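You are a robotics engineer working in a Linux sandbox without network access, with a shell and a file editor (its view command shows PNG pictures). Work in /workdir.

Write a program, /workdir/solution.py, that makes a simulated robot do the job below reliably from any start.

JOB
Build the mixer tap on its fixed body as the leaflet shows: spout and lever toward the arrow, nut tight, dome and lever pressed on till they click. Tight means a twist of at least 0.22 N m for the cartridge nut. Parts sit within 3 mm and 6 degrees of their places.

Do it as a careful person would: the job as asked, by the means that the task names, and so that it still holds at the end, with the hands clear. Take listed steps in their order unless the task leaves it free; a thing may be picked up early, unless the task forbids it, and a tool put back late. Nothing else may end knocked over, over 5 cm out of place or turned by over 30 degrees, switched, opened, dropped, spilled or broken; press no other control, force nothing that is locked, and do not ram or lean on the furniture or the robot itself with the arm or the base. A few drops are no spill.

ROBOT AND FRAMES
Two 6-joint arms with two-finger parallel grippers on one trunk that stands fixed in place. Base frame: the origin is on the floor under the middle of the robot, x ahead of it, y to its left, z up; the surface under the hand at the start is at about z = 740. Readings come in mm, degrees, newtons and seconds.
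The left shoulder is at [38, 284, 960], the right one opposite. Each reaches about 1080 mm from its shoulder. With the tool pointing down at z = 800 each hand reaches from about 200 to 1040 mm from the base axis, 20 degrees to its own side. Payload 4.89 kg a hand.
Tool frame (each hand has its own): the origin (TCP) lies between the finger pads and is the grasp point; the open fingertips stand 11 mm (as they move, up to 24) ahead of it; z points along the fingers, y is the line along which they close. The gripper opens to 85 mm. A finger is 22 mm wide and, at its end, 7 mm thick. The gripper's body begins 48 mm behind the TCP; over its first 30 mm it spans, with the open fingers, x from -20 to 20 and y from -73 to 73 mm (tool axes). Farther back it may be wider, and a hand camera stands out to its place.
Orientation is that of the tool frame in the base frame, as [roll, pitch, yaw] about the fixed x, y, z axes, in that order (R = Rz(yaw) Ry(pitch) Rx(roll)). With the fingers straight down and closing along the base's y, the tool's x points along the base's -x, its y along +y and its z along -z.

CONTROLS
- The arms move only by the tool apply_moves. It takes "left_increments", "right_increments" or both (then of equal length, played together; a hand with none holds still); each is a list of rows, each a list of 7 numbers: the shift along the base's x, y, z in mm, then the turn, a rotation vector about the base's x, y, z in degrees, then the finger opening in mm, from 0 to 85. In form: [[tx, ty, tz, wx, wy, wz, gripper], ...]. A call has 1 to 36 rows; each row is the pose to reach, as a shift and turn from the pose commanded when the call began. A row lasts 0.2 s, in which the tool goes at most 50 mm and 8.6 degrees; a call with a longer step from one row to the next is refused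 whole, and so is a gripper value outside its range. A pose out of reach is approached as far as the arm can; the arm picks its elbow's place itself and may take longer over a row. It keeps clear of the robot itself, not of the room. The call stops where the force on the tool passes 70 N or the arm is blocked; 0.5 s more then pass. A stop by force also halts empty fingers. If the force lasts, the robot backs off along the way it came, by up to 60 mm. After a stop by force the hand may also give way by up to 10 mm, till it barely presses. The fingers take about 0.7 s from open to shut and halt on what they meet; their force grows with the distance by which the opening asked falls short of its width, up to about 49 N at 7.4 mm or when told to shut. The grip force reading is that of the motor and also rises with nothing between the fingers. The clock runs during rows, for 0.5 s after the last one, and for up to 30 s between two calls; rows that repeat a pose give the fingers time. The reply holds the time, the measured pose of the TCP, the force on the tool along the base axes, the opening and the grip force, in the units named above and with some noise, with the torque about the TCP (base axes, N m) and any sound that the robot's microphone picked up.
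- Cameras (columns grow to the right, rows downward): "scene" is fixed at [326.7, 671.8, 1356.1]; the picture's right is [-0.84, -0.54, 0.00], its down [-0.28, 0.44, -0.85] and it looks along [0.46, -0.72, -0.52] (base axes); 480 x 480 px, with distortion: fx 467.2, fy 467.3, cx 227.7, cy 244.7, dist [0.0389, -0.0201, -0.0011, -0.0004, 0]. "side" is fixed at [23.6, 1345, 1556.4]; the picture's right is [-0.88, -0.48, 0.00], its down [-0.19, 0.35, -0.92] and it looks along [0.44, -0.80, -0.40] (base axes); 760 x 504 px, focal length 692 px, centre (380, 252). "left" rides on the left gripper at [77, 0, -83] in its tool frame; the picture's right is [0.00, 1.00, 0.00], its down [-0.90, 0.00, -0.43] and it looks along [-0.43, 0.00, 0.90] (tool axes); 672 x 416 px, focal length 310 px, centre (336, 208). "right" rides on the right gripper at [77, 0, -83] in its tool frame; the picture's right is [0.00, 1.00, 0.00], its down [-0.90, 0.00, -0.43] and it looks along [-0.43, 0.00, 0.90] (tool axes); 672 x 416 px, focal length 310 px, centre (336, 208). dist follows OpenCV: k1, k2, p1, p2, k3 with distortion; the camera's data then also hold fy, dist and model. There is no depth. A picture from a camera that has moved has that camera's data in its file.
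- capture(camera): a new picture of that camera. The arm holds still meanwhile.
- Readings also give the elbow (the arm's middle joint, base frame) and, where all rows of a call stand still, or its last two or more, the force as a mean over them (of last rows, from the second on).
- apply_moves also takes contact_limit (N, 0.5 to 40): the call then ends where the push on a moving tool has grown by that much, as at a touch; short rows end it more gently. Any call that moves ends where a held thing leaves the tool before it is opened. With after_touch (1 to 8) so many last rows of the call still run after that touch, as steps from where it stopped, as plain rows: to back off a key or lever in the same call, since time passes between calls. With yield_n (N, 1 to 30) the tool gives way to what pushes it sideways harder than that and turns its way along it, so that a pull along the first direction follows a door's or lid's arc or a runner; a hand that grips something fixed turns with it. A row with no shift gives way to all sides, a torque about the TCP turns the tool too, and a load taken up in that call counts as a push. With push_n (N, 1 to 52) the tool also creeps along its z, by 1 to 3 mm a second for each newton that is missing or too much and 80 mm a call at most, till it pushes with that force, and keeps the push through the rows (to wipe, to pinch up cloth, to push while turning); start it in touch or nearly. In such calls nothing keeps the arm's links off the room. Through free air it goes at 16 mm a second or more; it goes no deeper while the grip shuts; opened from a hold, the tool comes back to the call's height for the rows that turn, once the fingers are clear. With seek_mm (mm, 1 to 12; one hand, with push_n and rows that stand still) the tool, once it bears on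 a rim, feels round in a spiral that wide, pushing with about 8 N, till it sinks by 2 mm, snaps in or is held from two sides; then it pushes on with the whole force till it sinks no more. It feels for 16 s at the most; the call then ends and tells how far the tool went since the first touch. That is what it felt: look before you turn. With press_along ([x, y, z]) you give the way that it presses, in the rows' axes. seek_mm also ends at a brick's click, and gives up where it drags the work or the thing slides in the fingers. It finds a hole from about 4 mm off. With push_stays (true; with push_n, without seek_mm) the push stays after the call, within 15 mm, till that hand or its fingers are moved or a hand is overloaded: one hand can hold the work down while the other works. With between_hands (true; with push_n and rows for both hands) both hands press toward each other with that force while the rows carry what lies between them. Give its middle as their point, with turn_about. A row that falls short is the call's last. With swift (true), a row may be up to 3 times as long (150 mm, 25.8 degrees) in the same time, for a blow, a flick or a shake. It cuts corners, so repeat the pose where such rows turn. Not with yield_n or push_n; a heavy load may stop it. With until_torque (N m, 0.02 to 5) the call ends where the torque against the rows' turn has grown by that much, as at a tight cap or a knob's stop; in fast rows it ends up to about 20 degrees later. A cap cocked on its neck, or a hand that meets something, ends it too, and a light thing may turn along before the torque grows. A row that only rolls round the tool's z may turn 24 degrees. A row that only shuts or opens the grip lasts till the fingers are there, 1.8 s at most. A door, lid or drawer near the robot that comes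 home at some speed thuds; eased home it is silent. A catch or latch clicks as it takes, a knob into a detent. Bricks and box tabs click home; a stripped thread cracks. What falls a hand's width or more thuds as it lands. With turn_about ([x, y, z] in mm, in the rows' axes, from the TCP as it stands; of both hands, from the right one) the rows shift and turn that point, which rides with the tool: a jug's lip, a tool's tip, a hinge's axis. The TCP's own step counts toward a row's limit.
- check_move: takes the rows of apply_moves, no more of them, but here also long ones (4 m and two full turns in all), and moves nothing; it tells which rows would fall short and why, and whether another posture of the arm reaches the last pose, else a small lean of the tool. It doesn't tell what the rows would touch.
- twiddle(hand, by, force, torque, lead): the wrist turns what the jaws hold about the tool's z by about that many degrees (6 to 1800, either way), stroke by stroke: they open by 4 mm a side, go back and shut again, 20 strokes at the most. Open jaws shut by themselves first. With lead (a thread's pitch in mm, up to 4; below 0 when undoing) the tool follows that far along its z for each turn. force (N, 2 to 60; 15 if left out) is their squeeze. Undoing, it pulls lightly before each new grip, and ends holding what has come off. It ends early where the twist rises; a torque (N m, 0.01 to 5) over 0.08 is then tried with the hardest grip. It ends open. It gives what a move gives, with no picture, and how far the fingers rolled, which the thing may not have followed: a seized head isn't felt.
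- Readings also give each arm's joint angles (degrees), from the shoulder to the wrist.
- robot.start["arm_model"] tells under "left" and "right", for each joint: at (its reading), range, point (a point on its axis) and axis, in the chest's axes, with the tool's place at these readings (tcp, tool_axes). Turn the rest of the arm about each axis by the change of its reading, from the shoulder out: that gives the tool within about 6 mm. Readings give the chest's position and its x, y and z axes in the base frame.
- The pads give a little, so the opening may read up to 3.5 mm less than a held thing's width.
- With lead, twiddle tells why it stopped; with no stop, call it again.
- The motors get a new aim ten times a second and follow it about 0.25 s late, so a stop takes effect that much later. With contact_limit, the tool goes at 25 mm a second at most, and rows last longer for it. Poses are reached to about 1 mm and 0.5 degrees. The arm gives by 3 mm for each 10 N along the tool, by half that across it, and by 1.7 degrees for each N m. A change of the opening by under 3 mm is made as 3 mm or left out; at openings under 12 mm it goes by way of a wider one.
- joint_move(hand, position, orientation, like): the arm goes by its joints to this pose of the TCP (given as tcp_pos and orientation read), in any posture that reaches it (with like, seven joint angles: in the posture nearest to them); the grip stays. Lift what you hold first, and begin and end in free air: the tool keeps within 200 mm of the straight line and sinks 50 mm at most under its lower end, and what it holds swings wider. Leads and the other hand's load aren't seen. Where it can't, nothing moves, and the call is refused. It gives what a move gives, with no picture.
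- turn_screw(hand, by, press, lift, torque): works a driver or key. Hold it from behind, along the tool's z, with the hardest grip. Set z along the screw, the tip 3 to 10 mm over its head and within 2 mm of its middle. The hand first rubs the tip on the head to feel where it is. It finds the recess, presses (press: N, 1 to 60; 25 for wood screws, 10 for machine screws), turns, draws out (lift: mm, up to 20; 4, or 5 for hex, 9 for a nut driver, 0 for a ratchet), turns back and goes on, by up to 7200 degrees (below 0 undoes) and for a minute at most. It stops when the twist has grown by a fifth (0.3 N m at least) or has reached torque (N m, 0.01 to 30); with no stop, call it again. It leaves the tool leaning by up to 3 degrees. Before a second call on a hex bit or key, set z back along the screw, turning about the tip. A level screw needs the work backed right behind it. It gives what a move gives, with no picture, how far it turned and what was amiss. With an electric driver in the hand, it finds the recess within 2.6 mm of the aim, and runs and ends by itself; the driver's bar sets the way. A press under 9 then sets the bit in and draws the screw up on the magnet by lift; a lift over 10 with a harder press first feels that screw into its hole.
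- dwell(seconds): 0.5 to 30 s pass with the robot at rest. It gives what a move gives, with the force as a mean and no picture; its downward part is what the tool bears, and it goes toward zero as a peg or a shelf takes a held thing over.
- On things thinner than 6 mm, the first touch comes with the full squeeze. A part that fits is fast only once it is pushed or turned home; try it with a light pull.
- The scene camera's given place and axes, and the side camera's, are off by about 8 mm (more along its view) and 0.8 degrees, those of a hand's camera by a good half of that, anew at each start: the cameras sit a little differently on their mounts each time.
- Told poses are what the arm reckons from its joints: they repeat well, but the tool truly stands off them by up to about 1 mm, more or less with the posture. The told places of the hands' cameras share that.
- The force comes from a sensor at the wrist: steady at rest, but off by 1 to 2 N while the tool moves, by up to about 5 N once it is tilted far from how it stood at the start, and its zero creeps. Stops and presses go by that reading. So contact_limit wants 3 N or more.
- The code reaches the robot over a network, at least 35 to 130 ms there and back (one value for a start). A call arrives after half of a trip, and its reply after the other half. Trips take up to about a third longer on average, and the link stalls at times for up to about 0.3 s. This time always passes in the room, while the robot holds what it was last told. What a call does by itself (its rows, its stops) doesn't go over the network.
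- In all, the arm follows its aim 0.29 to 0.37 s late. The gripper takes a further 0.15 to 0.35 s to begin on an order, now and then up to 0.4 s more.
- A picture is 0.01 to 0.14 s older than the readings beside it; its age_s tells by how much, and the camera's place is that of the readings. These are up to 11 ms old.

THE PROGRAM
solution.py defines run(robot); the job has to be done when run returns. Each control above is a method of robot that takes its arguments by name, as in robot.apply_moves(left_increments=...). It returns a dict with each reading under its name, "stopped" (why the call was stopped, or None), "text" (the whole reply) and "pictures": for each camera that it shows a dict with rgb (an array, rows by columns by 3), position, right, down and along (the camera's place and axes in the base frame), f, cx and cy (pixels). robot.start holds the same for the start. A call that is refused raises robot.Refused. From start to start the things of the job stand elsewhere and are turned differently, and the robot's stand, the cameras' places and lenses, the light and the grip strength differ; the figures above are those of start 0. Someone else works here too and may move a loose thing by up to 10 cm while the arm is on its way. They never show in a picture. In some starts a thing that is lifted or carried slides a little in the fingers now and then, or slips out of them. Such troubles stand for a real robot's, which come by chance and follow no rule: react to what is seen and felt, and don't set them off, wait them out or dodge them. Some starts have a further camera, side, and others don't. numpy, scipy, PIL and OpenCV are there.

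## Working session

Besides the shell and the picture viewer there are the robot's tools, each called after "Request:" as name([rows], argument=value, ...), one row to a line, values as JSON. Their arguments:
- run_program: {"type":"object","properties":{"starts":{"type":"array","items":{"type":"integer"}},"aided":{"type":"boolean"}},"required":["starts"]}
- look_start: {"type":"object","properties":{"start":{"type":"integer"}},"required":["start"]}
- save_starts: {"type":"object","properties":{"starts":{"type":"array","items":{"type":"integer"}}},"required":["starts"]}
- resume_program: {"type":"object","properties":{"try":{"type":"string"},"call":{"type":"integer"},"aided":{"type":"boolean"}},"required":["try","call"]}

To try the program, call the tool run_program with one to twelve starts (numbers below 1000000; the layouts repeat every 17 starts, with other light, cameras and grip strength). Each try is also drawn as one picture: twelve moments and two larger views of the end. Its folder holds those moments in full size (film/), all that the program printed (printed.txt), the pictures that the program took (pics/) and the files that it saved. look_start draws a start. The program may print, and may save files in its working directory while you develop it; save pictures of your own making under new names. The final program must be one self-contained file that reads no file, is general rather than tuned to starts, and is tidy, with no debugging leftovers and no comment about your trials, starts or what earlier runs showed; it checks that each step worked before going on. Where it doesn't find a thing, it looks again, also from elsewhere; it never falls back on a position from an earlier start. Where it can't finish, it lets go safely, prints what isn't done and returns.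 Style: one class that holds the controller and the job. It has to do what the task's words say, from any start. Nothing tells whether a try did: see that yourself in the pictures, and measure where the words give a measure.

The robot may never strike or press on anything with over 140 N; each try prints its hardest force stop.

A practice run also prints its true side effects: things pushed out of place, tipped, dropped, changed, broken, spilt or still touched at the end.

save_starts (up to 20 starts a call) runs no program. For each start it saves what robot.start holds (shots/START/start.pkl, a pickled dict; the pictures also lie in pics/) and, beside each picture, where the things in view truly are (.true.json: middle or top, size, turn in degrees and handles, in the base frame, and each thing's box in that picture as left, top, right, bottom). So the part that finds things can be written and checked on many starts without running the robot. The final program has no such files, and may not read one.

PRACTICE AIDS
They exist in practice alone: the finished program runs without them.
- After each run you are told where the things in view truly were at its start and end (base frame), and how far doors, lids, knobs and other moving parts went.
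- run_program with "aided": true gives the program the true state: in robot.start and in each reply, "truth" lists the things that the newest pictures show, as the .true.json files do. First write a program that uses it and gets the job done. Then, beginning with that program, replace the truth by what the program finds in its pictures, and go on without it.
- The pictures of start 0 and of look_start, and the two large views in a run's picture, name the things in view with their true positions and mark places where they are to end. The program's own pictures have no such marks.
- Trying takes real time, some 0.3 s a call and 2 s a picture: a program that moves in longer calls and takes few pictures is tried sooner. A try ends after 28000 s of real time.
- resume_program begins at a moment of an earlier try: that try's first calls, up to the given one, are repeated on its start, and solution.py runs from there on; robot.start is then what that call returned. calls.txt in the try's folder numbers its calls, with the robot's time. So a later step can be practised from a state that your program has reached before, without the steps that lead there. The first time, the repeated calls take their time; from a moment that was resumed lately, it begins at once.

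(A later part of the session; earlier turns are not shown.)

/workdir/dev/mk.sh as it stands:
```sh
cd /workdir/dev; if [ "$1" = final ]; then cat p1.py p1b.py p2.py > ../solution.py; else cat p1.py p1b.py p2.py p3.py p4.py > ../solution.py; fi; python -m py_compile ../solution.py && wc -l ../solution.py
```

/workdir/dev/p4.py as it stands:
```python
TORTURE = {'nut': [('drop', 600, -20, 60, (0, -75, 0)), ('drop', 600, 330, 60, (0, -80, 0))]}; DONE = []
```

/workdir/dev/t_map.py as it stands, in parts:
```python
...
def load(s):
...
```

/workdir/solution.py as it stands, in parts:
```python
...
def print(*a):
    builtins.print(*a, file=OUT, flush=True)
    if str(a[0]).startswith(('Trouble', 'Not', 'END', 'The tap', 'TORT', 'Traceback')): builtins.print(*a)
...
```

```bash
cd /workdir; grep -n -A200 "TORTURE nut drop \[600, -20" runs/033_start82/log.txt | cut -c1-230 | head -120
```

```text
160:TORTURE nut drop [600, -20, 60, (0, -75, 0)]
161-   [343] left {} [576.2, -20.6, 877.2] F[-2.0, 2.6, 0.1] w65.3 thud  
162-Trouble with the nut: tortured.
163-map_table () [345] t=760 cpu=247
164-   upright ['lever'] 0.67(821.1,318.9,740.0|t0.0 y11.6) 0.27(821.1,319.0,740.0|t0.0 y-4.0) 0.23(1033.8,-86.0,740.0|t0.0 y103.9)
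165-   upright ['dome'] 0.87(844.8,-134.8,740.0|t0.0 y0.0) 0.15(607.1,-13.8,740.0|t0.0 y-0.0) 0.12(1055.0,261.0,778.0|t0.0 y-0.0)
166-   upright ['nut'] 0.40(610.3,-15.2,740.0|t0.0 y-0.7) 0.40(610.2,-14.9,740.0|t0.0 y21.0) 0.33(610.1,-14.5,756.0|t180.0 y-158.6)
167-   fallen ['nut'] 0.83(613.5,-15.7,747.2|t17.0 y-101.5) 0.75(613.3,-15.6,746.9|t15.0 y-41.4) 0.75(613.3,-15.6,746.9|t15.0 y20.1)
168-   body (776.0,119.7,778.0|t0.0 y89.9) dome(844.8,-134.8,740.0|t0.0 y0.0) nut(613.5,-15.7,747.2|t17.0 y-101.5) lever(821.1,318.9,740.0|t0.0 y11.6) ['base ring', 'lower slip ring', 'spout', 'upper slip ring', 'cartridge']
169-   plan left c19 w49 (607.1,-13.2,769.8|l17.0 y35.2) direct=True
170-take ('nut',) [391] t=852 cpu=299
171-   plan left c19 w49 (607.1,-13.2,769.8|l17.0 y35.2) direct=True
172-   track x2 pic[101] q0.68 d[ 0.88  0.66  0.04 -0.    0.02 -0.26] -> (614.4,-15.0,747.2|t17.0 y-101.7)
173-   plan left c19 w49 (608.0,-12.5,769.8|l17.0 y34.9) direct=True
174-   track x1 pic[102] q0.74 d[ 0.02 -0.05  0.18  0.04 -0.    1.15] -> (614.4,-15.1,747.4|t17.0 y-100.6)
175-   shut w49.1 f35.8 F[1.2, 0.5, 0.3]
176-TORTURE nut drop [600, 330, 60, (0, -80, 0)]
177-   [405] left {} [576.8, 329.1, 897.7] F[-1.4, 0.6, -0.1] w65.3 thud  
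178-Trouble with the nut: tortured.
179-map_table () [407] t=914 cpu=300
180-   upright ['lever'] 0.77(821.0,318.9,740.0|t0.0 y11.5) 0.25(1033.3,-82.2,740.0|t0.0 y102.2) 0.23(840.1,321.6,740.0|t0.0 y12.7)
181-   upright ['dome'] 0.84(844.7,-134.6,740.0|t0.0 y0.0) 0.11(736.6,77.8,778.0|t0.0 y0.0) 0.11(1051.3,262.3,778.0|t0.0 y0.0)
182-   upright ['nut'] 0.96(546.7,327.5,756.0|t180.0 y-160.0) 0.92(546.7,327.5,756.0|t180.0 y175.5) 0.79(546.7,327.5,740.0|t0.0 y20.0)
183-   fallen ['nut'] 0.77(546.7,327.4,756.2|t178.2 y138.5) 0.74(547.4,327.3,756.2|t173.9 y-131.6) 0.72(547.8,326.5,753.0|t179.3 y-42.4)
184-   body (776.0,119.7,778.0|t0.0 y89.9) nut(546.7,327.5,756.0|t180.0 y-160.0) dome(844.7,-134.6,740.0|t0.0 y0.0) lever(821.0,318.9,740.0|t0.0 y11.5) ['base ring', 'lower slip ring', 'spout', 'upper slip ring', 'cartridge']
185-   plan right c520 w49 (536.1,332.4,764.8|l48.0 y155.0) direct=False
186-take ('nut',) [450] t=1001 cpu=361
187-   plan right c520 w49 (536.1,332.4,764.8|l48.0 y155.0) direct=False
188-   track x2 pic[120] q0.70 d[-1.91 -0.03  0.02  0.01  0.02  0.23] -> (544.8,327.4,756.0|t180.0 y-159.8)
189-   plan right c520 w49 (534.2,332.3,764.8|l48.0 y155.2) direct=False
190-   track x1 pic[121] q0.70 d[-0.33  0.21  0.08 -0.03 -0.06 -0.16] -> (544.5,327.7,756.1|t180.0 y-159.9)
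191-   shut w49.1 f34.8 F[-1.4, -0.3, -0.8]
192-put_down () [463] t=1060 cpu=362
193-   hold x2 pic[122] stiff q0.67 d[ 0.31 -0.16 -0.09  0.   -0.    1.08] best q0.67 d[ 0.31 -0.16 -0.09  0.   -0.    1.08] -> (1.5,-0.2,13.9|l132.0 y-55.1)
194-   [470] right {'contact_limit': 4} [535.3, 311.6, 776.3] F[1.3, 0.6, -0.9] w49.1   stopped in row 10 (right hand): the force on the tool changed by as much as
195-   down (480.5,480.2,1029.3|l0.5 y-0.2) (555.2,299.2,801.8|l42.3 y151.3) nut(527.6,315.6,764.4|t90.0 y-120.0)
196-take ('nut',) [472] t=1079 cpu=364
197-   plan right c164 w49 (506.2,328.0,776.1|l42.0 y-30.0) direct=False
198-   track x2 pic[123] q0.64 d[-0.93 -3.02  0.06  0.03  0.02 -0.11] -> (526.7,312.6,764.4|t90.0 y-120.1)
199-   plan right c164 w49 (505.2,325.0,776.1|l42.0 y-30.1) direct=False
200-   track x1 pic[124] q0.62 d[-0.72  0.52  0.41  0.07  0.07  0.05] -> (526.0,313.1,764.8|t89.9 y-119.9)
201-   shut w49.1 f34.6 F[-1.3, -1.0, -0.5]
202-put_down () [484] t=1104 cpu=365
203-   hold x2 pic[125] stiff q0.70 d[ 0.07 -0.71 -0.06 -0.    0.    4.11] best q0.70 d[ 0.07 -0.71 -0.06 -0.    0.    4.11] -> (-10.6,-0.7,25.2|l48.0 y60.3)
204-   [490] right {'contact_limit': 4} [528.2, 311.8, 766.9] F[1.4, 0.7, -1.2] w49.1   stopped in row 7 (right hand): the force on the tool changed by as much as 
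205-   down (480.5,480.2,1029.3|l0.5 y-0.2) (546.3,293.5,790.5|l47.9 y-39.0) nut(520.0,320.0,740.0|t0.0 y-90.0)
206-take ('nut',) [492] t=1121 cpu=367
207-   plan left c0 w49 (520.0,320.0,763.6|l0.0 y135.0) direct=True
208-   track x2 pic[126] q0.70 d[ 0.93  0.24 -0.   -0.   -0.   -0.93] -> (520.9,320.2,740.0|t0.0 y-90.9)
209-   plan left c0 w49 (520.9,320.2,763.6|l0.0 y164.1) direct=True
210-   track x1 pic[127] q0.70 d[-0.16 -0.14  0.   -0.   -0.   -1.62] -> (520.8,320.1,740.0|t0.0 y-92.6)
211-   shut w49.1 f34.0 F[0.7, -1.3, 0.4]
212-present ('nut',) [506] t=1151 cpu=368
213-   hold x2 pic[128] stiff q0.66 d[ 0.17 -0.03  0.1   0.   -0.    0.51] best q0.67 d[ 0.1  -0.02  0.13  0.   -0.23  0.73] -> (0.1,-0.0,23.9|l0.0 y-104.5)
214-   measure_tap x1 pic[128] q0.67 d[ 0.18  0.44  0.   -0.    0.    0.  ] -> (776.2,120.1,778.0|t0.0 y89.9)
215-   hold x2 pic[129] stiff q0.72 d[ 0.05 -0.13 -0.05  0.   -0.    0.97] best q0.74 d[-0.02 -0.12  0.01  0.   -0.46  1.07] -> (0.1,-0.2,23.8|l0.0 y-103.5)
216-   measure_tap x1 pic[128, 129] q0.64 d[-0.01 -0.04  0.   -0.    0.    0.  ] -> (776.2,120.1,778.0|t0.0 y89.9)
217-   force [ 0.5 -0.4  0.3] z 914.8
218-   hold x2 pic[130] stiff q0.75 d[ 0.35  0.03  0.    0.    0.   -0.33] best q0.75 d[ 0.35  0.03  0.    0.    0.   -0.33] -> (0.4,-0.1,23.8|l0.0 y-103.8)
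219-   lower True left -0.1 at (775.7,119.7,853.9|t0.2 y103.9)
220-tighten () [517] t=1172 cpu=369
221-   [518] left {'push_n': 6} [775.3, 119.5, 878.3] F[-3.5, -0.8, 5.1] w49.1   
222-   [519] left {'hand': 'left', 'by': 900, 'force': 20, 'torque': 0.35, 'lead': 1.5} [775.2, 119.8, 875.5] F[0.4, -1.5, -0.1] w73.3  900.0 
223-   [520] left {'hand': 'left', 'by': 900, 'force': 20, 'torque': 0.35, 'lead': 1.5} [775.1, 119.8, 874.6] F[1.3, -1.2, 0.0] w73.3  542.0 the twist at the wrist rose to the torque asked for
224-   find_on_tap x2 pic[131] q0.78 d[-0.    0.   -5.53 -0.   -0.   -1.92] -> (776.2,120.1,847.5|t0.0 y101.9)
225-   ON TAP nut dz -0.5 yaw -1.9
226-   plan right c70 w56 (844.7,-134.6,762.8|l0.0 y150.0) direct=False
227-take ('dome',) [526] t=1298 cpu=370
228-   plan right c70 w56 (844.7,-134.6,762.8|l0.0 y150.0) direct=False
229-   track x1 pic[132] q0.72 d[-1.2   0.88 -0.    0.   -0.    0.  ] -> (843.5,-133.8,740.0|t0.0 y0.0)
230-   plan right c70 w56 (843.5,-133.8,762.8|l0.0 y150.0) direct=False
231-   track x1 pic[133] q0.73 d[-0.56 -0.18 -0.01 -0.   -0.01  0.01] -> (842.9,-134.0,740.0|t0.0 y0.0)
232-   shut w55.1 f31.2 F[-0.2, 0.3, 0.0]
233-put_down () [539] t=1326 cpu=371
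234-   hold x2 pic[134] stiff q0.77 d[-0.17 -0.1   0.09  0.    0.   -0.  ] best q0.77 d[-0.14 -0.09  0.07  0.    0.06 -0.01] -> (-0.5,-0.1,23.1|l0.0 y150.0)
235-   [545] right {'contact_limit': 4} [561.0, -160.0, 763.5] F[-0.6, 0.7, -0.8] w55.1   stopped in row 9 (right hand): the force on the tool changed by as much as 
236-   down (479.7,479.7,1029.4|l0.1 y-0.2) (560.4,-160.3,798.2|l0.2 y149.9) dome(560.0,-160.0,740.0|t0.0 y0.0)
237-take ('dome',) [547] t=1343 cpu=372
238-   plan left c0 w56 (560.0,-160.0,762.8|l0.0 y165.0) direct=True
239-   track x1 pic[135] q0.68 d[ 1.34 -0.25 -0.   -0.   -0.    0.  ] -> (561.3,-160.3,740.0|t0.0 y0.0)
240-   plan left c0 w56 (561.3,-160.3,762.8|l0.0 y165.0) direct=True
241-   track x1 pic[136] q0.69 d[ 0.04  0.18 -0.01 -0.   -0.01  0.01] -> (561.4,-160.1,740.0|t0.0 y0.0)
242-   shut w55.9 f33.2 F[1.0, -0.7, 1.7]
243-present ('dome',) [561] t=1372 cpu=373
244-   hold x2 pic[137] stiff q0.68 d[ 0.31 -0.07 -0.11  0.   -0.   -0.  ] best q0.71 d[ 0.08 -0.12  0.01 -0.   -0.43 -0.1 ] -> (-0.2,-0.1,22.6|l0.0 y165.0)
245-   measure_tap x1 pic[137] q0.66 d[-0.21  0.23  0.   -0.    0.   -0.  ] -> (776.0,120.3,778.0|t0.0 y89.9)
246-   hold x2 pic[138] stiff q0.67 d[ 0.03  0.06 -0.09  0.   -0.   -0.  ] best q0.72 d[-0.37 -0.01  0.16 -0.   -0.58 -0.13] -> (-0.2,-0.0,22.5|l0.0 y165.0)
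247-   measure_tap x1 pic[137, 138] q0.65 d[ 0.   -0.03  0.   -0.    0.   -0.  ] -> (776.0,120.3,778.0|t0.0 y89.9)
248-   force [ 1.2 -0.7  0.5] z 908.9
249-   hold x2 pic[139] stiff q0.74 d[-0.1  -0.14  0.06 -0.   -0.    0.  ] best q0.74 d[-0.1  -0.14  0.06 -0.   -0.    0.  ] -> (-0.3,-0.2,22.5|l0.0 y165.0)
250-   lower True left 0.1 at (776.2,120.2,846.1|t0.3 y-165.1)
251-press_on ('dome',) [574] t=1397 cpu=374
252-   [581] left {'contact_limit': 4} [775.8, 119.4, 897.4] F[1.3, -1.0, 1.4] w29.9   stopped in row 9 (left hand): the force on the tool changed by as much as w
253-   [582] left {'push_n': 15} [775.8, 119.3, 896.3] F[-1.8, -0.2, 15.2] w30.4 snap  
254-   find_on_tap x2 pic[140] q0.56 d[-0.   -0.   -4.15  0.    0.    0.  ] -> (776.0,120.3,845.9|t0.0 y-165.0)
255-   ON TAP dome dz 0.8 yaw 0.0
256-   plan left c122 w43.6 (824.2,320.2,767.6|l24.0 y-158.5) direct=False
257-swing (np.float64(50.0),) [588] t=1419 cpu=375
258-take ('lever',) [595] t=1440 cpu=375
259-   plan left c3 w43.6 (821.0,318.9,765.0|l0.0 y11.5) direct=True
260-   track x1 pic[141] q0.59 d[-0.03  0.15 -0.    0.   -0.    0.06] -> (821.0,319.0,740.0|t0.0 y11.6)
261-   plan left c3 w43.6 (821.0,319.0,765.0|l0.0 y11.6) direct=True
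262-   track x1 pic[142] q0.72 d[ 0.42 -0.1  -0.   -0.    0.   -0.11] -> (821.4,318.9,740.0|t0.0 y11.5)
263-   shut w43.7 f35.5 F[0.8, -0.4, 1.3]
264-present ('lever',) [605] t=1457 cpu=376
265-   hold x28 pic[143] stiff q0.54 d[ 0.68 -0.16  0.2  -0.    0.   -0.21] best q0.69 d[ 1.16 -0.12  0.19 -0.    3.75  0.06] -> (1.2,-0.1,25.7|l3.7 y0.1)
266-   measure_tap x1 pic[143] q0.61 d[ 0.37  0.03 -0.   -0.    0.   -0.  ] -> (776.3,120.3,778.0|t0.0 y89.9)
267-   hold x2 pic[144] stiff q0.72 d[-0.1  -0.03  0.22  0.    0.   -0.51] best q0.73 d[-0.   -0.02  0.22  0.    0.35 -0.5 ] -> (1.1,-0.2,26.0|l3.7 y-0.5)
268-   measure_tap x1 pic[143, 144] q0.57 d[-0.07  0.05 -0.   -0.    0.   -0.  ] -> (776.3,120.4,778.0|t0.0 y89.9)
269-   force [ 0.5 -0.3 -1. ] z 930.5
270-   hold x2 pic[145] stiff q0.71 d[-0.01  0.04  0.15  0.    0.   -0.08] best q0.73 d[ 0.16  0.02  0.1   0.    0.67 -0.12] -> (1.1,-0.1,26.1|l3.7 y-0.5)
271-   lower True left 0.1 at (776.5,120.4,875.6|t0.2 y90.2)
272-press_on ('lever',) [616] t=1478 cpu=379
273-   [623] left {'contact_limit': 4} [775.8, 120.6, 925.5] F[0.4, -1.0, 1.4] w14.3   stopped in row 8 (left hand): the force on the tool changed by as much as w
274-   [624] left {'push_n': 15} [776.3, 120.7, 925.3] F[-1.7, 0.0, 15.6] w14.3   
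275-   [625] left {'push_n': 24} [776.2, 120.7, 925.2] F[-1.5, 0.7, 22.8] w14.3   
276-   [626] left {'push_n': 33} [774.8, 121.1, 924.4] F[-8.6, 2.7, 32.6] w12.0 snap  
277-   find_on_tap x2 pic[146] q0.44 d[ 0.   -0.    0.67  0.    0.    0.19] -> (776.3,120.4,875.7|t0.0 y90.1)
278-   ON TAP lever dz 0.7 yaw 0.2
279-   find_on_tap x3 pic[147] q0.62 d[-0.84  0.64 -0.   -0.   -0.    0.05] -> (775.4,121.0,790.0|t0.0 y140.0)
```

```bash
cd /workdir/dev; echo "TORTURE = {}; DONE = []" > p4.py; sh mk.sh final; cd ..; python - <<'E'
import ast,re
src=open('solution.py').read(); t=ast.parse(src)
names=set()
for n in ast.walk(t):
    if isinstance(n,(ast.FunctionDef,ast.ClassDef)): names.add(n.name)
    if isinstance(n,ast.Name) and isinstance(n.ctx,ast.Store): names.add(n.id)
    if isinstance(n,(ast.Import,ast.ImportFrom)):
        for a in n.names: names.add(a.asname or a.name)
print('once:',[n for n in names if len(re.findall(r'\b'+re.escape(n)+r'\b',src))<2])
print('classes',[n.name for n in t.body if isinstance(n,ast.ClassDef)])
for w in ('open(','pickle','truth','print(','start ','trial','debug','TODO','sleep','dwell'):
    print(w,[i+1 for i,l in enumerate(src.splitlines()) if w in l][:12])
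E
grep -n '#' solution.py; md5sum solution.py
```

```text
1365 ../solution.py
once: ['run', '__init__']
classes ['TapBuilder']
open( []
pickle []
truth []
print( [1336, 1361]
start  [233, 887, 1006]
trial []
debug []
TODO []
sleep []
dwell []
24:# Frames
88:# Shapes: lists of turned solids and boxes
188:# The robot
244:# The job
267:PRESSED = {'dome': (30, 28), 'lever': (14, 24.5)}  # the opening to press with, and the height of the part's top
301:# width: that of the grip with which a part is mounted; lies: the ways in which it is set down, the upright one
302:# first; tumbles: the ways in which it may have fallen; period: the turn after which it looks the same, if it is
303:# not round; seat: the height of its foot over that of the body; proud: how far above this it first bears;
304:# aim: its yaw from the arrow, if that matters.
339:# Where the hands wait, and from where they look over the table: (x, y, z, yaw, lean).
350:# Pictures. A view holds a picture, its camera's pose T and a mask of what the fingers leave free.
460:# Searching. The views are laid over each other on level slices, on which patterns are then moved about.
559:# Calibration. Seen from several poses, the grain of the table has to fall on itself.
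617:# Finding the things
732:# Planning
797:    # Controls
858:    # Moving about
913:    # Looking
1039:    # Taking and putting down
1153:    # Mounting
1301:    # The job
597aec0b4f5681ca449d289462cef659  solution.py
```

Request:
run_program(starts=[83,84,85,86])

```text
start 83: the program ran to its end; ended at 1445 s after 597 calls; force stops 0; side effects: none; picture: runs/034_start83/film.png
truly, at the start (base frame, mm): base ring middle [702.0, 80.0, 765.0], turned -111.0 degrees; slip ring middle [672.0, 1.0, 763.0], turned -111.0 degrees; slip ring middle [642.0, -79.0, 763.0], turned -111.0 degrees; swivel spout middle [804.0, 575.0, 804.0], turned 175.0 degrees; tap cartridge middle [920.0, 131.0, 775.0], turned 15.0 degrees; cartridge nut middle [859.0, -176.0, 748.0], turned 84.0 degrees; dome cover middle [969.0, -10.0, 754.0], turned -33.0 degrees; tap lever middle [748.0, 432.0, 759.0], turned 29.0 degrees; ring rest middle [672.0, 1.0, 750.0], turned -111.0 degrees
truly, at the end (base frame, mm): base ring middle [776.0, 220.0, 782.0], turned 151.0 degrees; slip ring middle [775.0, 220.0, 842.0], turned -179.0 degrees; slip ring middle [776.0, 220.0, 788.0], turned -164.0 degrees; swivel spout middle [774.0, 300.0, 836.0], turned -89.0 degrees; tap cartridge middle [774.0, 220.0, 857.0], turned -90.0 degrees; cartridge nut middle [775.0, 220.0, 856.0], turned -28.0 degrees; dome cover middle [775.0, 220.0, 859.0], turned -137.0 degrees; tap lever middle [775.0, 264.0, 894.0], turned -90.0 degrees; spout peg middle [779.0, 577.0, 775.0], turned -95.0 degrees
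Trouble with the base ring: the base ring is not seen in its seat.
Trouble with the cartridge: the cartridge left the fingers.
Trouble with the lever: the left hand met something.
The tap is built.

start 84: the program ran to its end; ended at 779 s after 327 calls; force stops 0; side effects: none; picture: runs/034_start84/film.png
truly, at the start (base frame, mm): base ring middle [654.0, 27.0, 765.0], turned -79.0 degrees; slip ring middle [671.0, -56.0, 763.0], turned -79.0 degrees; slip ring middle [688.0, -139.0, 763.0], turned -79.0 degrees; swivel spout middle [777.0, 572.0, 774.0], turned 85.0 degrees; tap cartridge middle [692.0, 177.0, 775.0], turned -159.0 degrees; cartridge nut middle [818.0, 58.0, 748.0], turned 125.0 degrees; dome cover middle [885.0, -170.0, 754.0], turned -22.0 degrees; tap lever middle [893.0, 358.0, 759.0], turned 58.0 degrees; ring rest middle [671.0, -56.0, 750.0], turned -79.0 degrees
truly, at the end (base frame, mm): base ring middle [775.0, 220.0, 782.0], turned -8.0 degrees; slip ring middle [775.0, 220.0, 788.0], turned -8.0 degrees; slip ring middle [775.0, 220.0, 842.0], turned -8.0 degrees; swivel spout middle [776.0, 300.0, 836.0], turned -91.0 degrees; tap cartridge middle [774.0, 220.0, 857.0], turned -90.0 degrees; cartridge nut middle [775.0, 220.0, 856.0], turned 129.0 degrees; dome cover middle [775.0, 220.0, 859.0], turned -7.0 degrees; tap lever middle [775.0, 264.0, 894.0], turned -90.0 degrees
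The tap is built.

start 85: the program ran to its end; ended at 948 s after 386 calls; force stops 0; side effects: none; picture: runs/034_start85/film.png
truly, at the start (base frame, mm): base ring middle [801.0, -38.0, 765.0], turned -85.0 degrees; slip ring middle [808.0, -123.0, 763.0], turned -85.0 degrees; slip ring middle [815.0, -208.0, 763.0], turned -85.0 degrees; swivel spout middle [689.0, 205.0, 782.0], turned 110.0 degrees; tap cartridge middle [676.0, -70.0, 775.0], turned 139.0 degrees; cartridge nut middle [927.0, -81.0, 748.0], turned 172.0 degrees; dome cover middle [923.0, 13.0, 754.0], turned -92.0 degrees; tap lever middle [888.0, 281.0, 759.0], turned 149.0 degrees; ring rest middle [808.0, -123.0, 750.0], turned -85.0 degrees
truly, at the end (base frame, mm): base ring middle [775.0, 120.0, 782.0], turned -5.0 degrees; slip ring middle [775.0, 119.0, 788.0], turned -87.0 degrees; slip ring middle [775.0, 120.0, 842.0], turned -86.0 degrees; swivel spout middle [775.0, 200.0, 836.0], turned -90.0 degrees; tap cartridge middle [774.0, 119.0, 857.0], turned -90.0 degrees; cartridge nut middle [775.0, 120.0, 856.0], turned 161.0 degrees; dome cover middle [775.0, 120.0, 859.0], turned -104.0 degrees; tap lever middle [775.0, 163.0, 894.0], turned -90.0 degrees; spout peg middle [810.0, 450.0, 775.0], turned -90.0 degrees
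The tap is built.

start 86: the program ran to its end; ended at 1030 s after 429 calls; force stops 0; side effects: none; picture: runs/034_start86/film.png
truly, at the start (base frame, mm): base ring middle [571.0, 41.0, 765.0], turned -111.0 degrees; slip ring middle [541.0, -38.0, 763.0], turned -111.0 degrees; slip ring middle [511.0, -118.0, 763.0], turned -111.0 degrees; swivel spout middle [588.0, 331.0, 787.0], turned -177.0 degrees; tap cartridge middle [693.0, 64.0, 775.0], turned 72.0 degrees; cartridge nut middle [786.0, -84.0, 748.0], turned -174.0 degrees; dome cover middle [793.0, 90.0, 754.0], turned 25.0 degrees; tap lever middle [827.0, 291.0, 759.0], turned 6.0 degrees; ring rest middle [541.0, -38.0, 750.0], turned -111.0 degrees; spout peg middle [710.0, 550.0, 775.0], turned -90.0 degrees
truly, at the end (base frame, mm): base ring middle [675.0, 220.0, 782.0], turned -170.0 degrees; slip ring middle [675.0, 220.0, 788.0], turned 178.0 degrees; slip ring middle [675.0, 220.0, 843.0], turned 179.0 degrees; swivel spout middle [675.0, 300.0, 836.0], turned -90.0 degrees; tap cartridge middle [674.0, 220.0, 857.0], turned -90.0 degrees; cartridge nut middle [675.0, 220.0, 856.0], turned 79.0 degrees; dome cover middle [675.0, 220.0, 859.0], turned -81.0 degrees; tap lever middle [675.0, 264.0, 894.0], turned -90.0 degrees; spout peg middle [710.0, 550.0, 775.0], turned -90.0 degrees
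Trouble with the spout: the spout is not where it was seen.
Trouble with the cartridge: the cartridge left the fingers.
The tap is built.
```

View /workdir/runs/034_start83/film.png

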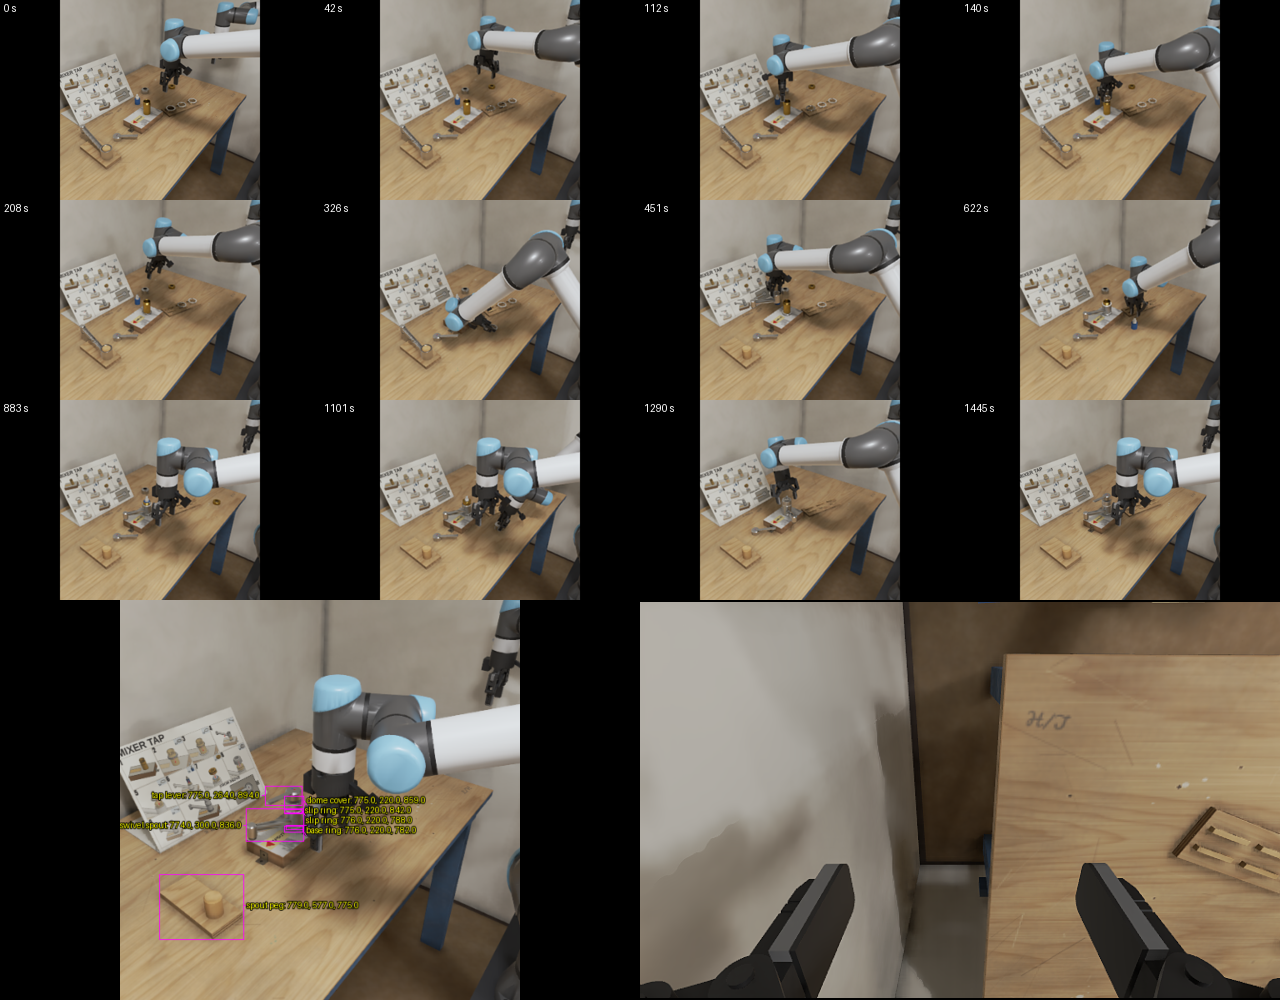

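```bash
cd /workdir; ls runs/034_start83; grep -n -i -E "snap|click|thud|crack|torque|stopp" runs/034_start83/calls.txt | cut -c1-220 | head -60
```

```text
calls.txt
film
film.png
pics
printed.txt
solution.py
```

```bash
cd /workdir; head -5 runs/034_start83/calls.txt | cut -c1-250; wc -l runs/034_start83/calls.txt; ls runs/034_start83/pics | head -50 | tr '\n' ' '; ls runs/034_start83/pics | wc -l; cat runs/034_start83/printed.txt; sed -n 36,70p runs/034_start83/calls.txt | cut -c1-200
```

```text
1 3.4 s apply_moves
2 5.3 s apply_moves
3 5.3 s capture
4 9.1 s apply_moves
5 9.1 s capture
597 runs/034_start83/calls.txt
000_left.json 000_left.png 000_right.json 000_right.png 000_scene.json 000_scene.png 000_side.json 000_side.png 004_right.json 004_right.png 006_right.json 006_right.png 009_right.json 009_right.png 011_right.json 011_right.png 014_right.json 014_right.png 016_right.json 016_right.png 022_left.json 022_left.png 024_left.json 024_left.png 027_left.json 027_left.png 029_left.json 029_left.png 032_left.json 032_left.png 034_left.json 034_left.png 037_left.json 037_left.png 039_left.json 039_left.png 042_left.json 042_left.png 046_left.json 046_left.png 051_left.json 051_left.png 058_left.json 058_left.png 063_left.json 063_left.png 068_left.json 068_left.png 070_left.json 070_left.png 304
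Trouble with the base ring: the base ring is not seen in its seat.
Trouble with the cartridge: the cartridge left the fingers.
Trouble with the lever: the left hand met something.
The tap is built.
36 70.5 s capture
37 75.3 s apply_moves
38 80.0 s apply_moves
39 80.9 s apply_moves
40 80.9 s capture
41 112.4 s apply_moves
42 114.1 s apply_moves
43 118.8 s apply_moves
44 121.5 s apply_moves
45 121.6 s capture
46 123.8 s apply_moves
47 125.9 s apply_moves
48 128.4 s apply_moves
49 128.4 s capture
50 131.1 s apply_moves
51 132.8 s apply_moves
52 136.1 s apply_moves
53 136.2 s capture
54 138.6 s apply_moves
55 138.6 s capture
56 140.1 s apply_moves
57 141.3 s apply_moves
58 145.2 s apply_moves
59 148.7 s apply_moves
60 148.7 s capture
61 150.9 s apply_moves
62 152.4 s apply_moves
63 153.9 s apply_moves
64 155.6 s apply_moves
65 156.9 s apply_moves
66 159.0 s apply_moves
67 159.1 s capture
68 160.4 s apply_moves
69 164.9 s apply_moves
70 168.8 s apply_moves
```

```bash
cd /workdir; ls runs/034_start83/pics/*.png | xargs -n1 basename | tr '\n' ' '; python - <<'E'
from PIL import Image, ImageDraw
import glob,os
fs=sorted(f for f in glob.glob('runs/034_start83/pics/*_left.png'))
sel=[f for f in fs if 46<=int(os.path.basename(f)[:3])<=95][:9]
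W=Image.new('RGB',(672*3,416*3))
for k,f in enumerate(sel):
    im=Image.open(f).convert('RGB'); ImageDraw.Draw(im).text((5,5),os.path.basename(f),fill='red'); W.paste(im,(k%3*672,k//3*416))
W.save('/tmp/a.png')
E
```

```text
000_left.png 000_right.png 000_scene.png 000_side.png 004_right.png 006_right.png 009_right.png 011_right.png 014_right.png 016_right.png 022_left.png 024_left.png 027_left.png 029_left.png 032_left.png 034_left.png 037_left.png 039_left.png 042_left.png 046_left.png 051_left.png 058_left.png 063_left.png 068_left.png 070_left.png 077_left.png 085_left.png 090_right.png 092_right.png 094_right.png 097_right.png 099_right.png 101_right.png 106_left.png 108_left.png 110_left.png 113_left.png 115_left.png 117_left.png 119_left.png 122_left.png 124_left.png 128_left.png 132_left.png 136_left.png 142_left.png 147_left.png 153_left.png 165_left.png 170_left.png 176_left.png 178_left.png 184_left.png 191_left.png 196_left.png 200_left.png 205_left.png 207_left.png 212_left.png 220_left.png 224_left.png 227_left.png 233_left.png 235_left.png 247_left.png 255_left.png 260_left.png 264_left.png 268_left.png 271_left.png 276_left.png 283_left.png 287_left.png 292_left.png 296_left.png 308_left.png 311_left.png 313_left.png 315_left.png 318_left.png 321_left.png 328_right.png 330_right.png 332_right.png 334_right.png 337_right.png 339_right.png 345_left.png 347_left.png 349_left.png 351_left.png 353_left.png 355_left.png 358_left.png 360_left.png 362_left.png 365_left.png 369_left.png 375_left.png 378_left.png 380_left.png 382_left.png 384_left.png 387_left.png 393_left.png 395_left.png 400_left.png 414_left.png 422_right.png 426_right.png 430_right.png 443_left.png 447_left.png 452_left.png 455_left.png 459_left.png 470_left.png 477_right.png 481_right.png 486_right.png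 500_left.png 504_left.png 509_left.png 512_left.png 517_left.png 534_left.png 546_left.png 556_right.png 558_right.png 560_right.png 562_right.png 564_right.png 566_right.png 572_left.png 574_left.png 576_left.png 578_left.png 580_left.png 582_left.png 584_left.png 587_left.png 589_left.png 592_left.png 596_left.png 600_left.png 604_left.png 610_left.png 613_left.png 617_left.png 632_left.png 635_left.png 649_left.png 
```

View /tmp/a.png

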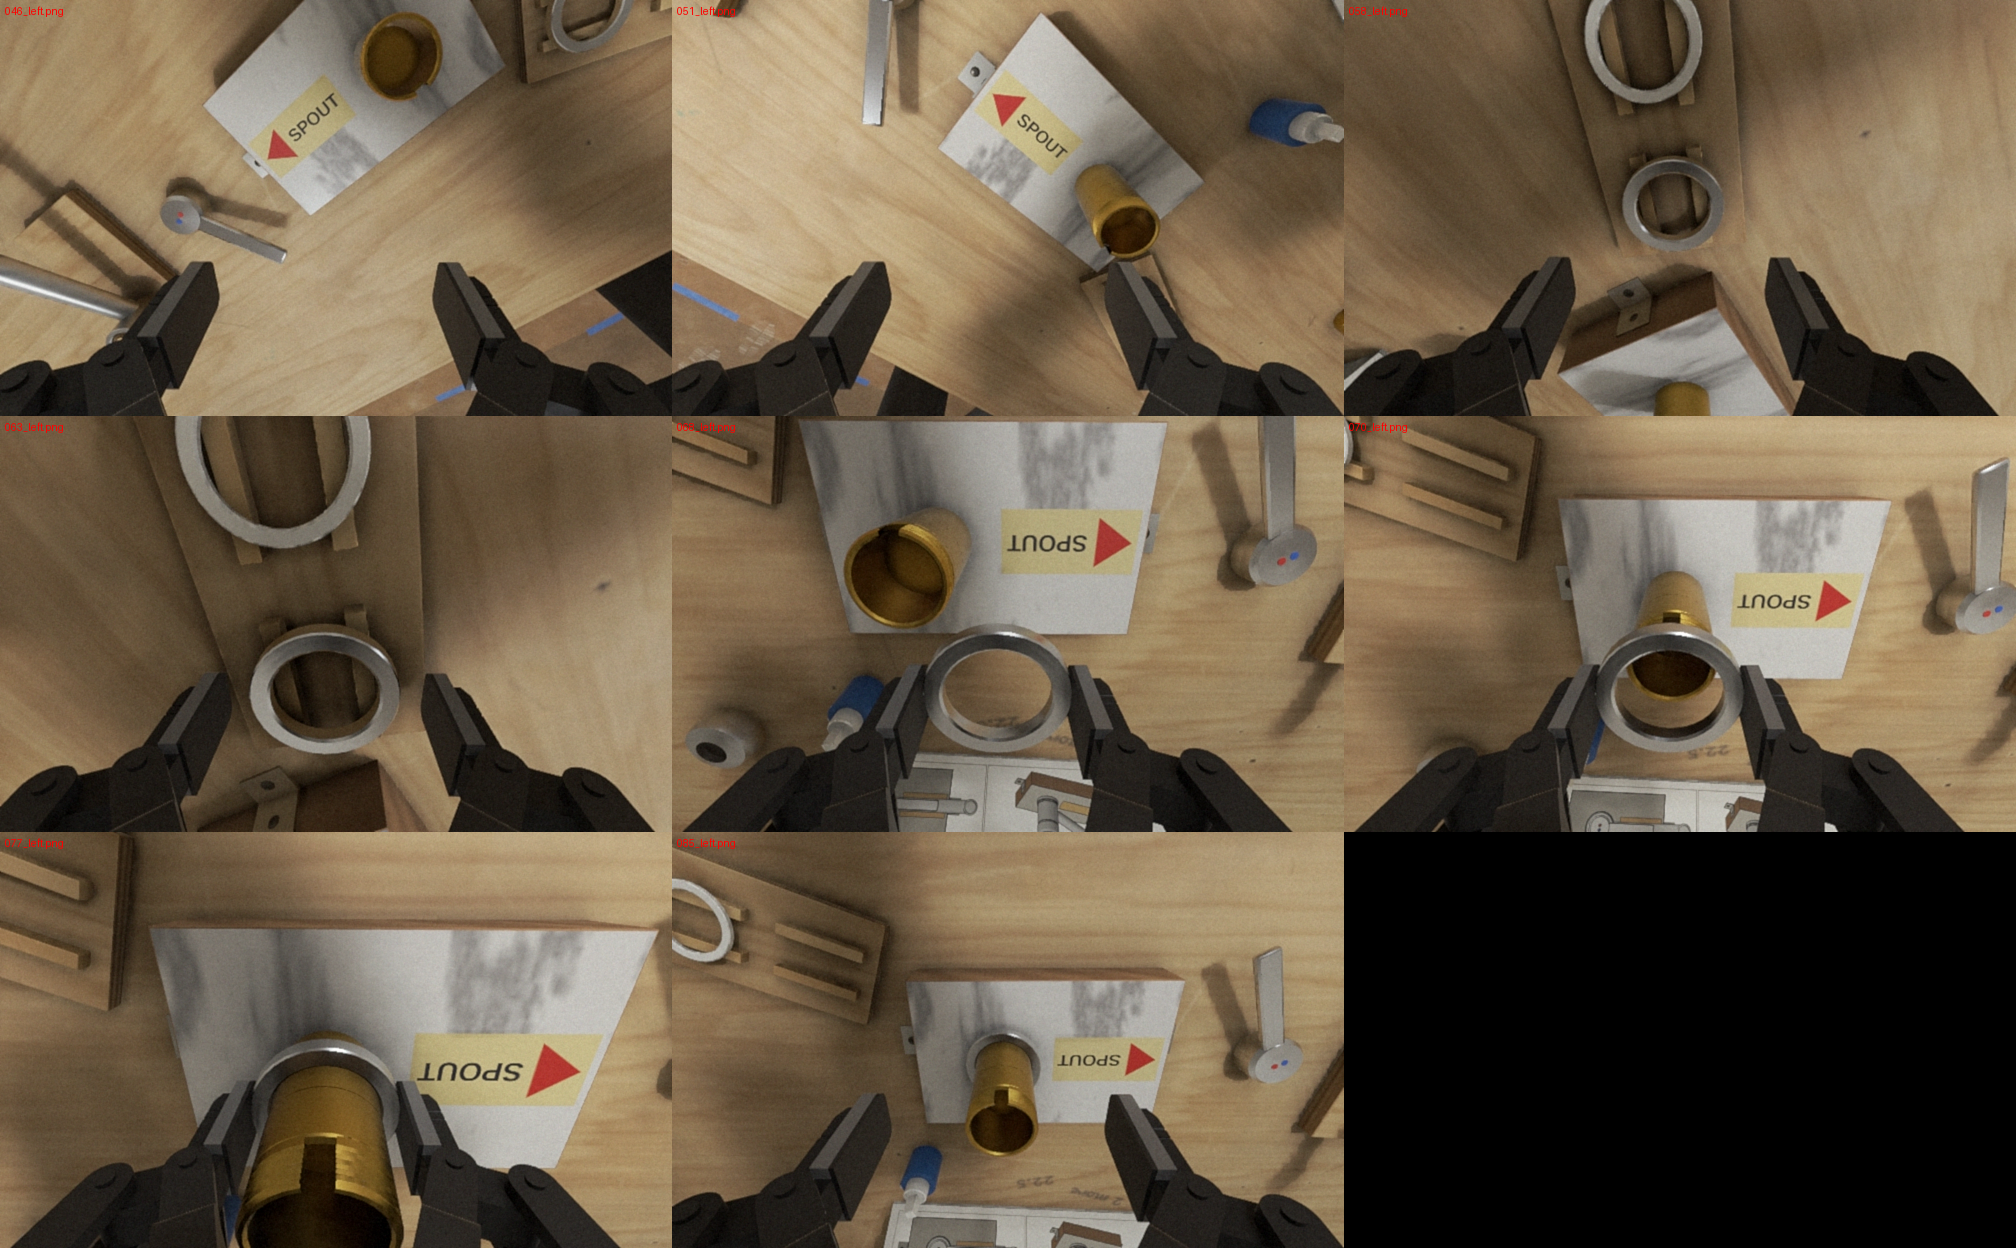

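```bash
cd /workdir/dev; cat t_map.py | head -50; cat t_reg.py | head -50; cat ../runs/034_start83/pics/085_left.json
```

```text
import sys,time,pickle,glob
exec(open('p1.py').read()+open('p1b.py').read())
import data,tr
def load(s):
    P=pickle.load(open(glob.glob(f'/workdir/runs/00[78]_start{34+s}/views.pkl')[0],'rb')); out=[]
    for h in 'LR':
        V=[]
        for k,p in P.items():
            if k[0]!=h: continue
            tool=data.toolpose(p)
            v=dict(T=tool@data.mount(s,h),tool=tool,f=p['f'],centre=np.array([p['cx'],p['cy']])-.5,rgb=p['rgb'],image=np.sqrt(p['rgb'].astype(np.float32)/255+.02),fingers=moved(fingers(85),tool),hues=hues(p['rgb']))
            V.append(masked(v))
        wood=np.median(np.vstack([v['hues'][10:240,100:570].reshape(-1,2) for v in V]),0)
        for v in V: v['colours']=colour_maps(v['hues']-wood)
        out+=V
    truth={}
    for p in P.values():
        for t in p['truth']: truth[t['name'],tuple(t['centre'])]=t
    return out,list(truth.values())
if __name__=='__main__':
  B=pickle.load(open('body.pkl','rb'))
  for s in map(int,sys.argv[1:]):
    views,truth=load(s); t0=time.time(); slices=functools.cache(functools.partial(level_slice,views))
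    T=find_body(views,slices); o=[f'body {T[:2,3]-B[s][:2]} {heading(T[:3,0]):.1f}']
    def tp(n,back,dy=90):
        t=[t for t in truth if n in t['name']][0]; R=turn(Z*(t['yaw']+dy)); return np.array(t['centre'])[:2]-back*R[:2,0],t['yaw']+dy
    def err(T,n,back,dy=90,per=360):
        p,y=tp(n,back,dy); return f'{size(T[:2,3]-p):.0f}/{(heading(T[:3,0])-y+per/2)%per-per/2:.0f}'
    o.append('leaf '+err(find_leaflet(views,slices),'leaflet',96.5))
    c=candidates(views,slices,PEG,[(pose(TABLE*Z),CELLS)],range(0,360,5)); o.append('peg '+' '.join(f"{m:.2f}:{err(T,'peg',55)}" for m,T in c[:2]))
    c=candidates(views,slices,REST,[(pose(RAILS*Z),CELLS)],range(0,180,4)); o.append('rest '+' '.join(f"{m:.2f}:{err(T,'rest',0,0,180)}" for m,T in c[:2]))
    Tc=dict(tr.truths(truth))['cartridge']; Tf=fit(best_views(views,PARTS['cartridge']['shape'],Tc),PARTS['cartridge']['shape'],Tc,(3,3,.05,.05,.05,.05))[0]
    o.append(f"lug {np.array([lug_evidence(views,Tf@pose(axes=turn(a*Z)),[]) for a in (0,90,180,270)])}")
    print(s,*o,f'{time.time()-t0:.0f}s',flush=True)
from lg import *
import re
from multiprocessing import Pool
cv2.setNumThreads(1)
def P(T): return f"({T[0,3]:.0f},{T[1,3]:.0f},{T[2,3]:.0f}|t{tilt_of(T):.0f} y{heading(T[:3,0]):.0f})"
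def cases(tag):
    r=Run(tag); s=''.join(p.split('_')[-1][0] for p in r.pics); firsts=[m.start()+1 for m in re.finditer('r{6}l{11}',s)]
    blocks=open(r.d+'/log.txt').read().split('map_table ()')[1:]
    for k,(f,b) in enumerate(zip(firsts,blocks)):
        body=re.search(r'body \(([\d.-]+),([\d.-]+),([\d.-]+)\|t0.0 y([\d.-]+)\)',b)
        for m in re.finditer(r"fallen \['([a-z ]+)'\] (\S+ \S+)",b):
            yield tag,k,f,m[1],m[2],[float(v) for v in body.groups()],{q[0].strip():[float(v) for v in q[1:]] for q in re.findall(r'([a-z ]+)\(([\d.-]+),([\d.-]+),([\d.-]+)\|t([\d.]+) y([\d.-]+)\)',b[body.end():].split('\n')[0])}
def job(c):
    tag,k,first,name,old,b,rest=c; r=Run(tag); views=[r.raw(n) for n in range(first,first+17)]
    slices=functools.cache(functools.partial(level_slice,views)); body=pose(b[:3],turn(b[3]*Z))
    peg = candidates(views, slices, PEG, [(pose(TABLE * Z), CELLS)], range(0, 360, 5))[0][1]
    fx=moved(BLOCK+BRACKETS+BODY,body)+moved(PEG,peg)+moved(LEAFLET, find_leaflet(views, slices))
    names=list(PARTS); done=names[:names.index(name)]
    solids=sum([moved(PARTS[n].shape,body@pose(PARTS[n].seat*Z,turn((PARTS[n].aim or 0)*Z))) for n in done],fx)
    others=solids[len(fx):]+sum([moved(PARTS[n].shape,pose((x,y,z),turn(yaw*Z)@tipped(t))) for n,(x,y,z,t,yaw) in rest.items() if n!=name],[])
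    t0=time.process_time(); c=sorted(find_fallen(views,slices,PARTS[name],fx,others),key=lambda e:-e[0]); pickle.dump((tag,first,name,c,solids,body),open(f'/tmp/reg_{tag}.{k}.pkl','wb')); t=time.process_time()-t0
    c=[(m,T) for m,T in c if assign([(m,name,T)],solids,body,0)]; out=[]
    for m,T in c:
        if all(size((T-U)[:2,3])>45 for _,U in out): out.append((m,T))
    return f"{tag}.{k} {name:9s} old {old} | "+' '.join(f'{m:.2f}{P(T)}' for m,T in out[:4])+f' {t:.0f}s'
if __name__=='__main__':
    want=sys.argv[1:]; jobs=[c for tag in sorted({w.split('.')[0] for w in want}) for c in cases(tag) if c[0] in want or f'{c[0]}.{c[1]}' in want]
    with Pool(2) as p:
        for s in p.imap(job,jobs): print(s,flush=True)
{"position": [652.7, 220.4, 990.8], "right": [0.0069, 1.0, -0.0004], "down": [0.9014, -0.0059, 0.4329], "along": [0.4329, -0.0034, -0.9014], "f": 310.2, "cx": 336.0, "cy": 208.0, "age_s": 0.036}
```

```bash
cd /workdir; python - <<'E'
from PIL import Image, ImageDraw
import glob,os,json
sel=[f'runs/034_start83/pics/{n}_left.png' for n in (517,534,546,596,600,604)]
W=Image.new('RGB',(672*3,416*2))
for k,f in enumerate(sel):
    im=Image.open(f).convert('RGB'); ImageDraw.Draw(im).text((5,5),os.path.basename(f),fill='red'); W.paste(im,(k%3*672,k//3*416))
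    print(f, json.load(open(f[:-3]+'json'))['position'])
W.save('/tmp/a.png')
E
sed -n 480,520p runs/034_start83/calls.txt | tr '\n' ';'
```

```text
runs/034_start83/pics/517_left.png [698.4, 219.9, 951.4]
runs/034_start83/pics/534_left.png [659.8, 261.3, 990.7]
runs/034_start83/pics/546_left.png [719.3, 416.9, 928.2]
runs/034_start83/pics/596_left.png [810.9, 371.7, 1053.4]
runs/034_start83/pics/600_left.png [887.7, 472.6, 928.0]
runs/034_start83/pics/604_left.png [887.8, 470.0, 847.8]
480 1177.0 s apply_moves;481 1178.5 s apply_moves;482 1180.3 s apply_moves;483 1182.3 s apply_moves;484 1182.3 s capture;485 1184.6 s apply_moves;486 1186.3 s apply_moves;487 1189.7 s apply_moves;488 1191.7 s apply_moves;489 1193.4 s apply_moves;490 1200.3 s apply_moves;491 1202.2 s apply_moves;492 1204.2 s apply_moves;493 1205.7 s apply_moves;494 1207.4 s apply_moves;495 1210.7 s apply_moves;496 1210.8 s capture;497 1213.0 s apply_moves;498 1215.9 s apply_moves;499 1217.7 s apply_moves;500 1220.1 s apply_moves;501 1224.6 s apply_moves;502 1226.1 s apply_moves;503 1227.8 s apply_moves;504 1232.0 s apply_moves;505 1232.0 s capture;506 1236.0 s apply_moves;507 1236.0 s capture;508 1240.2 s apply_moves;509 1240.3 s capture;510 1244.5 s apply_moves;511 1244.5 s capture;512 1248.3 s apply_moves;513 1248.4 s capture;514 1252.0 s apply_moves;515 1252.0 s capture;516 1253.3 s apply_moves;517 1257.1 s apply_moves;518 1258.7 s apply_moves;519 1260.4 s apply_moves;520 1262.5 s apply_moves;
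```

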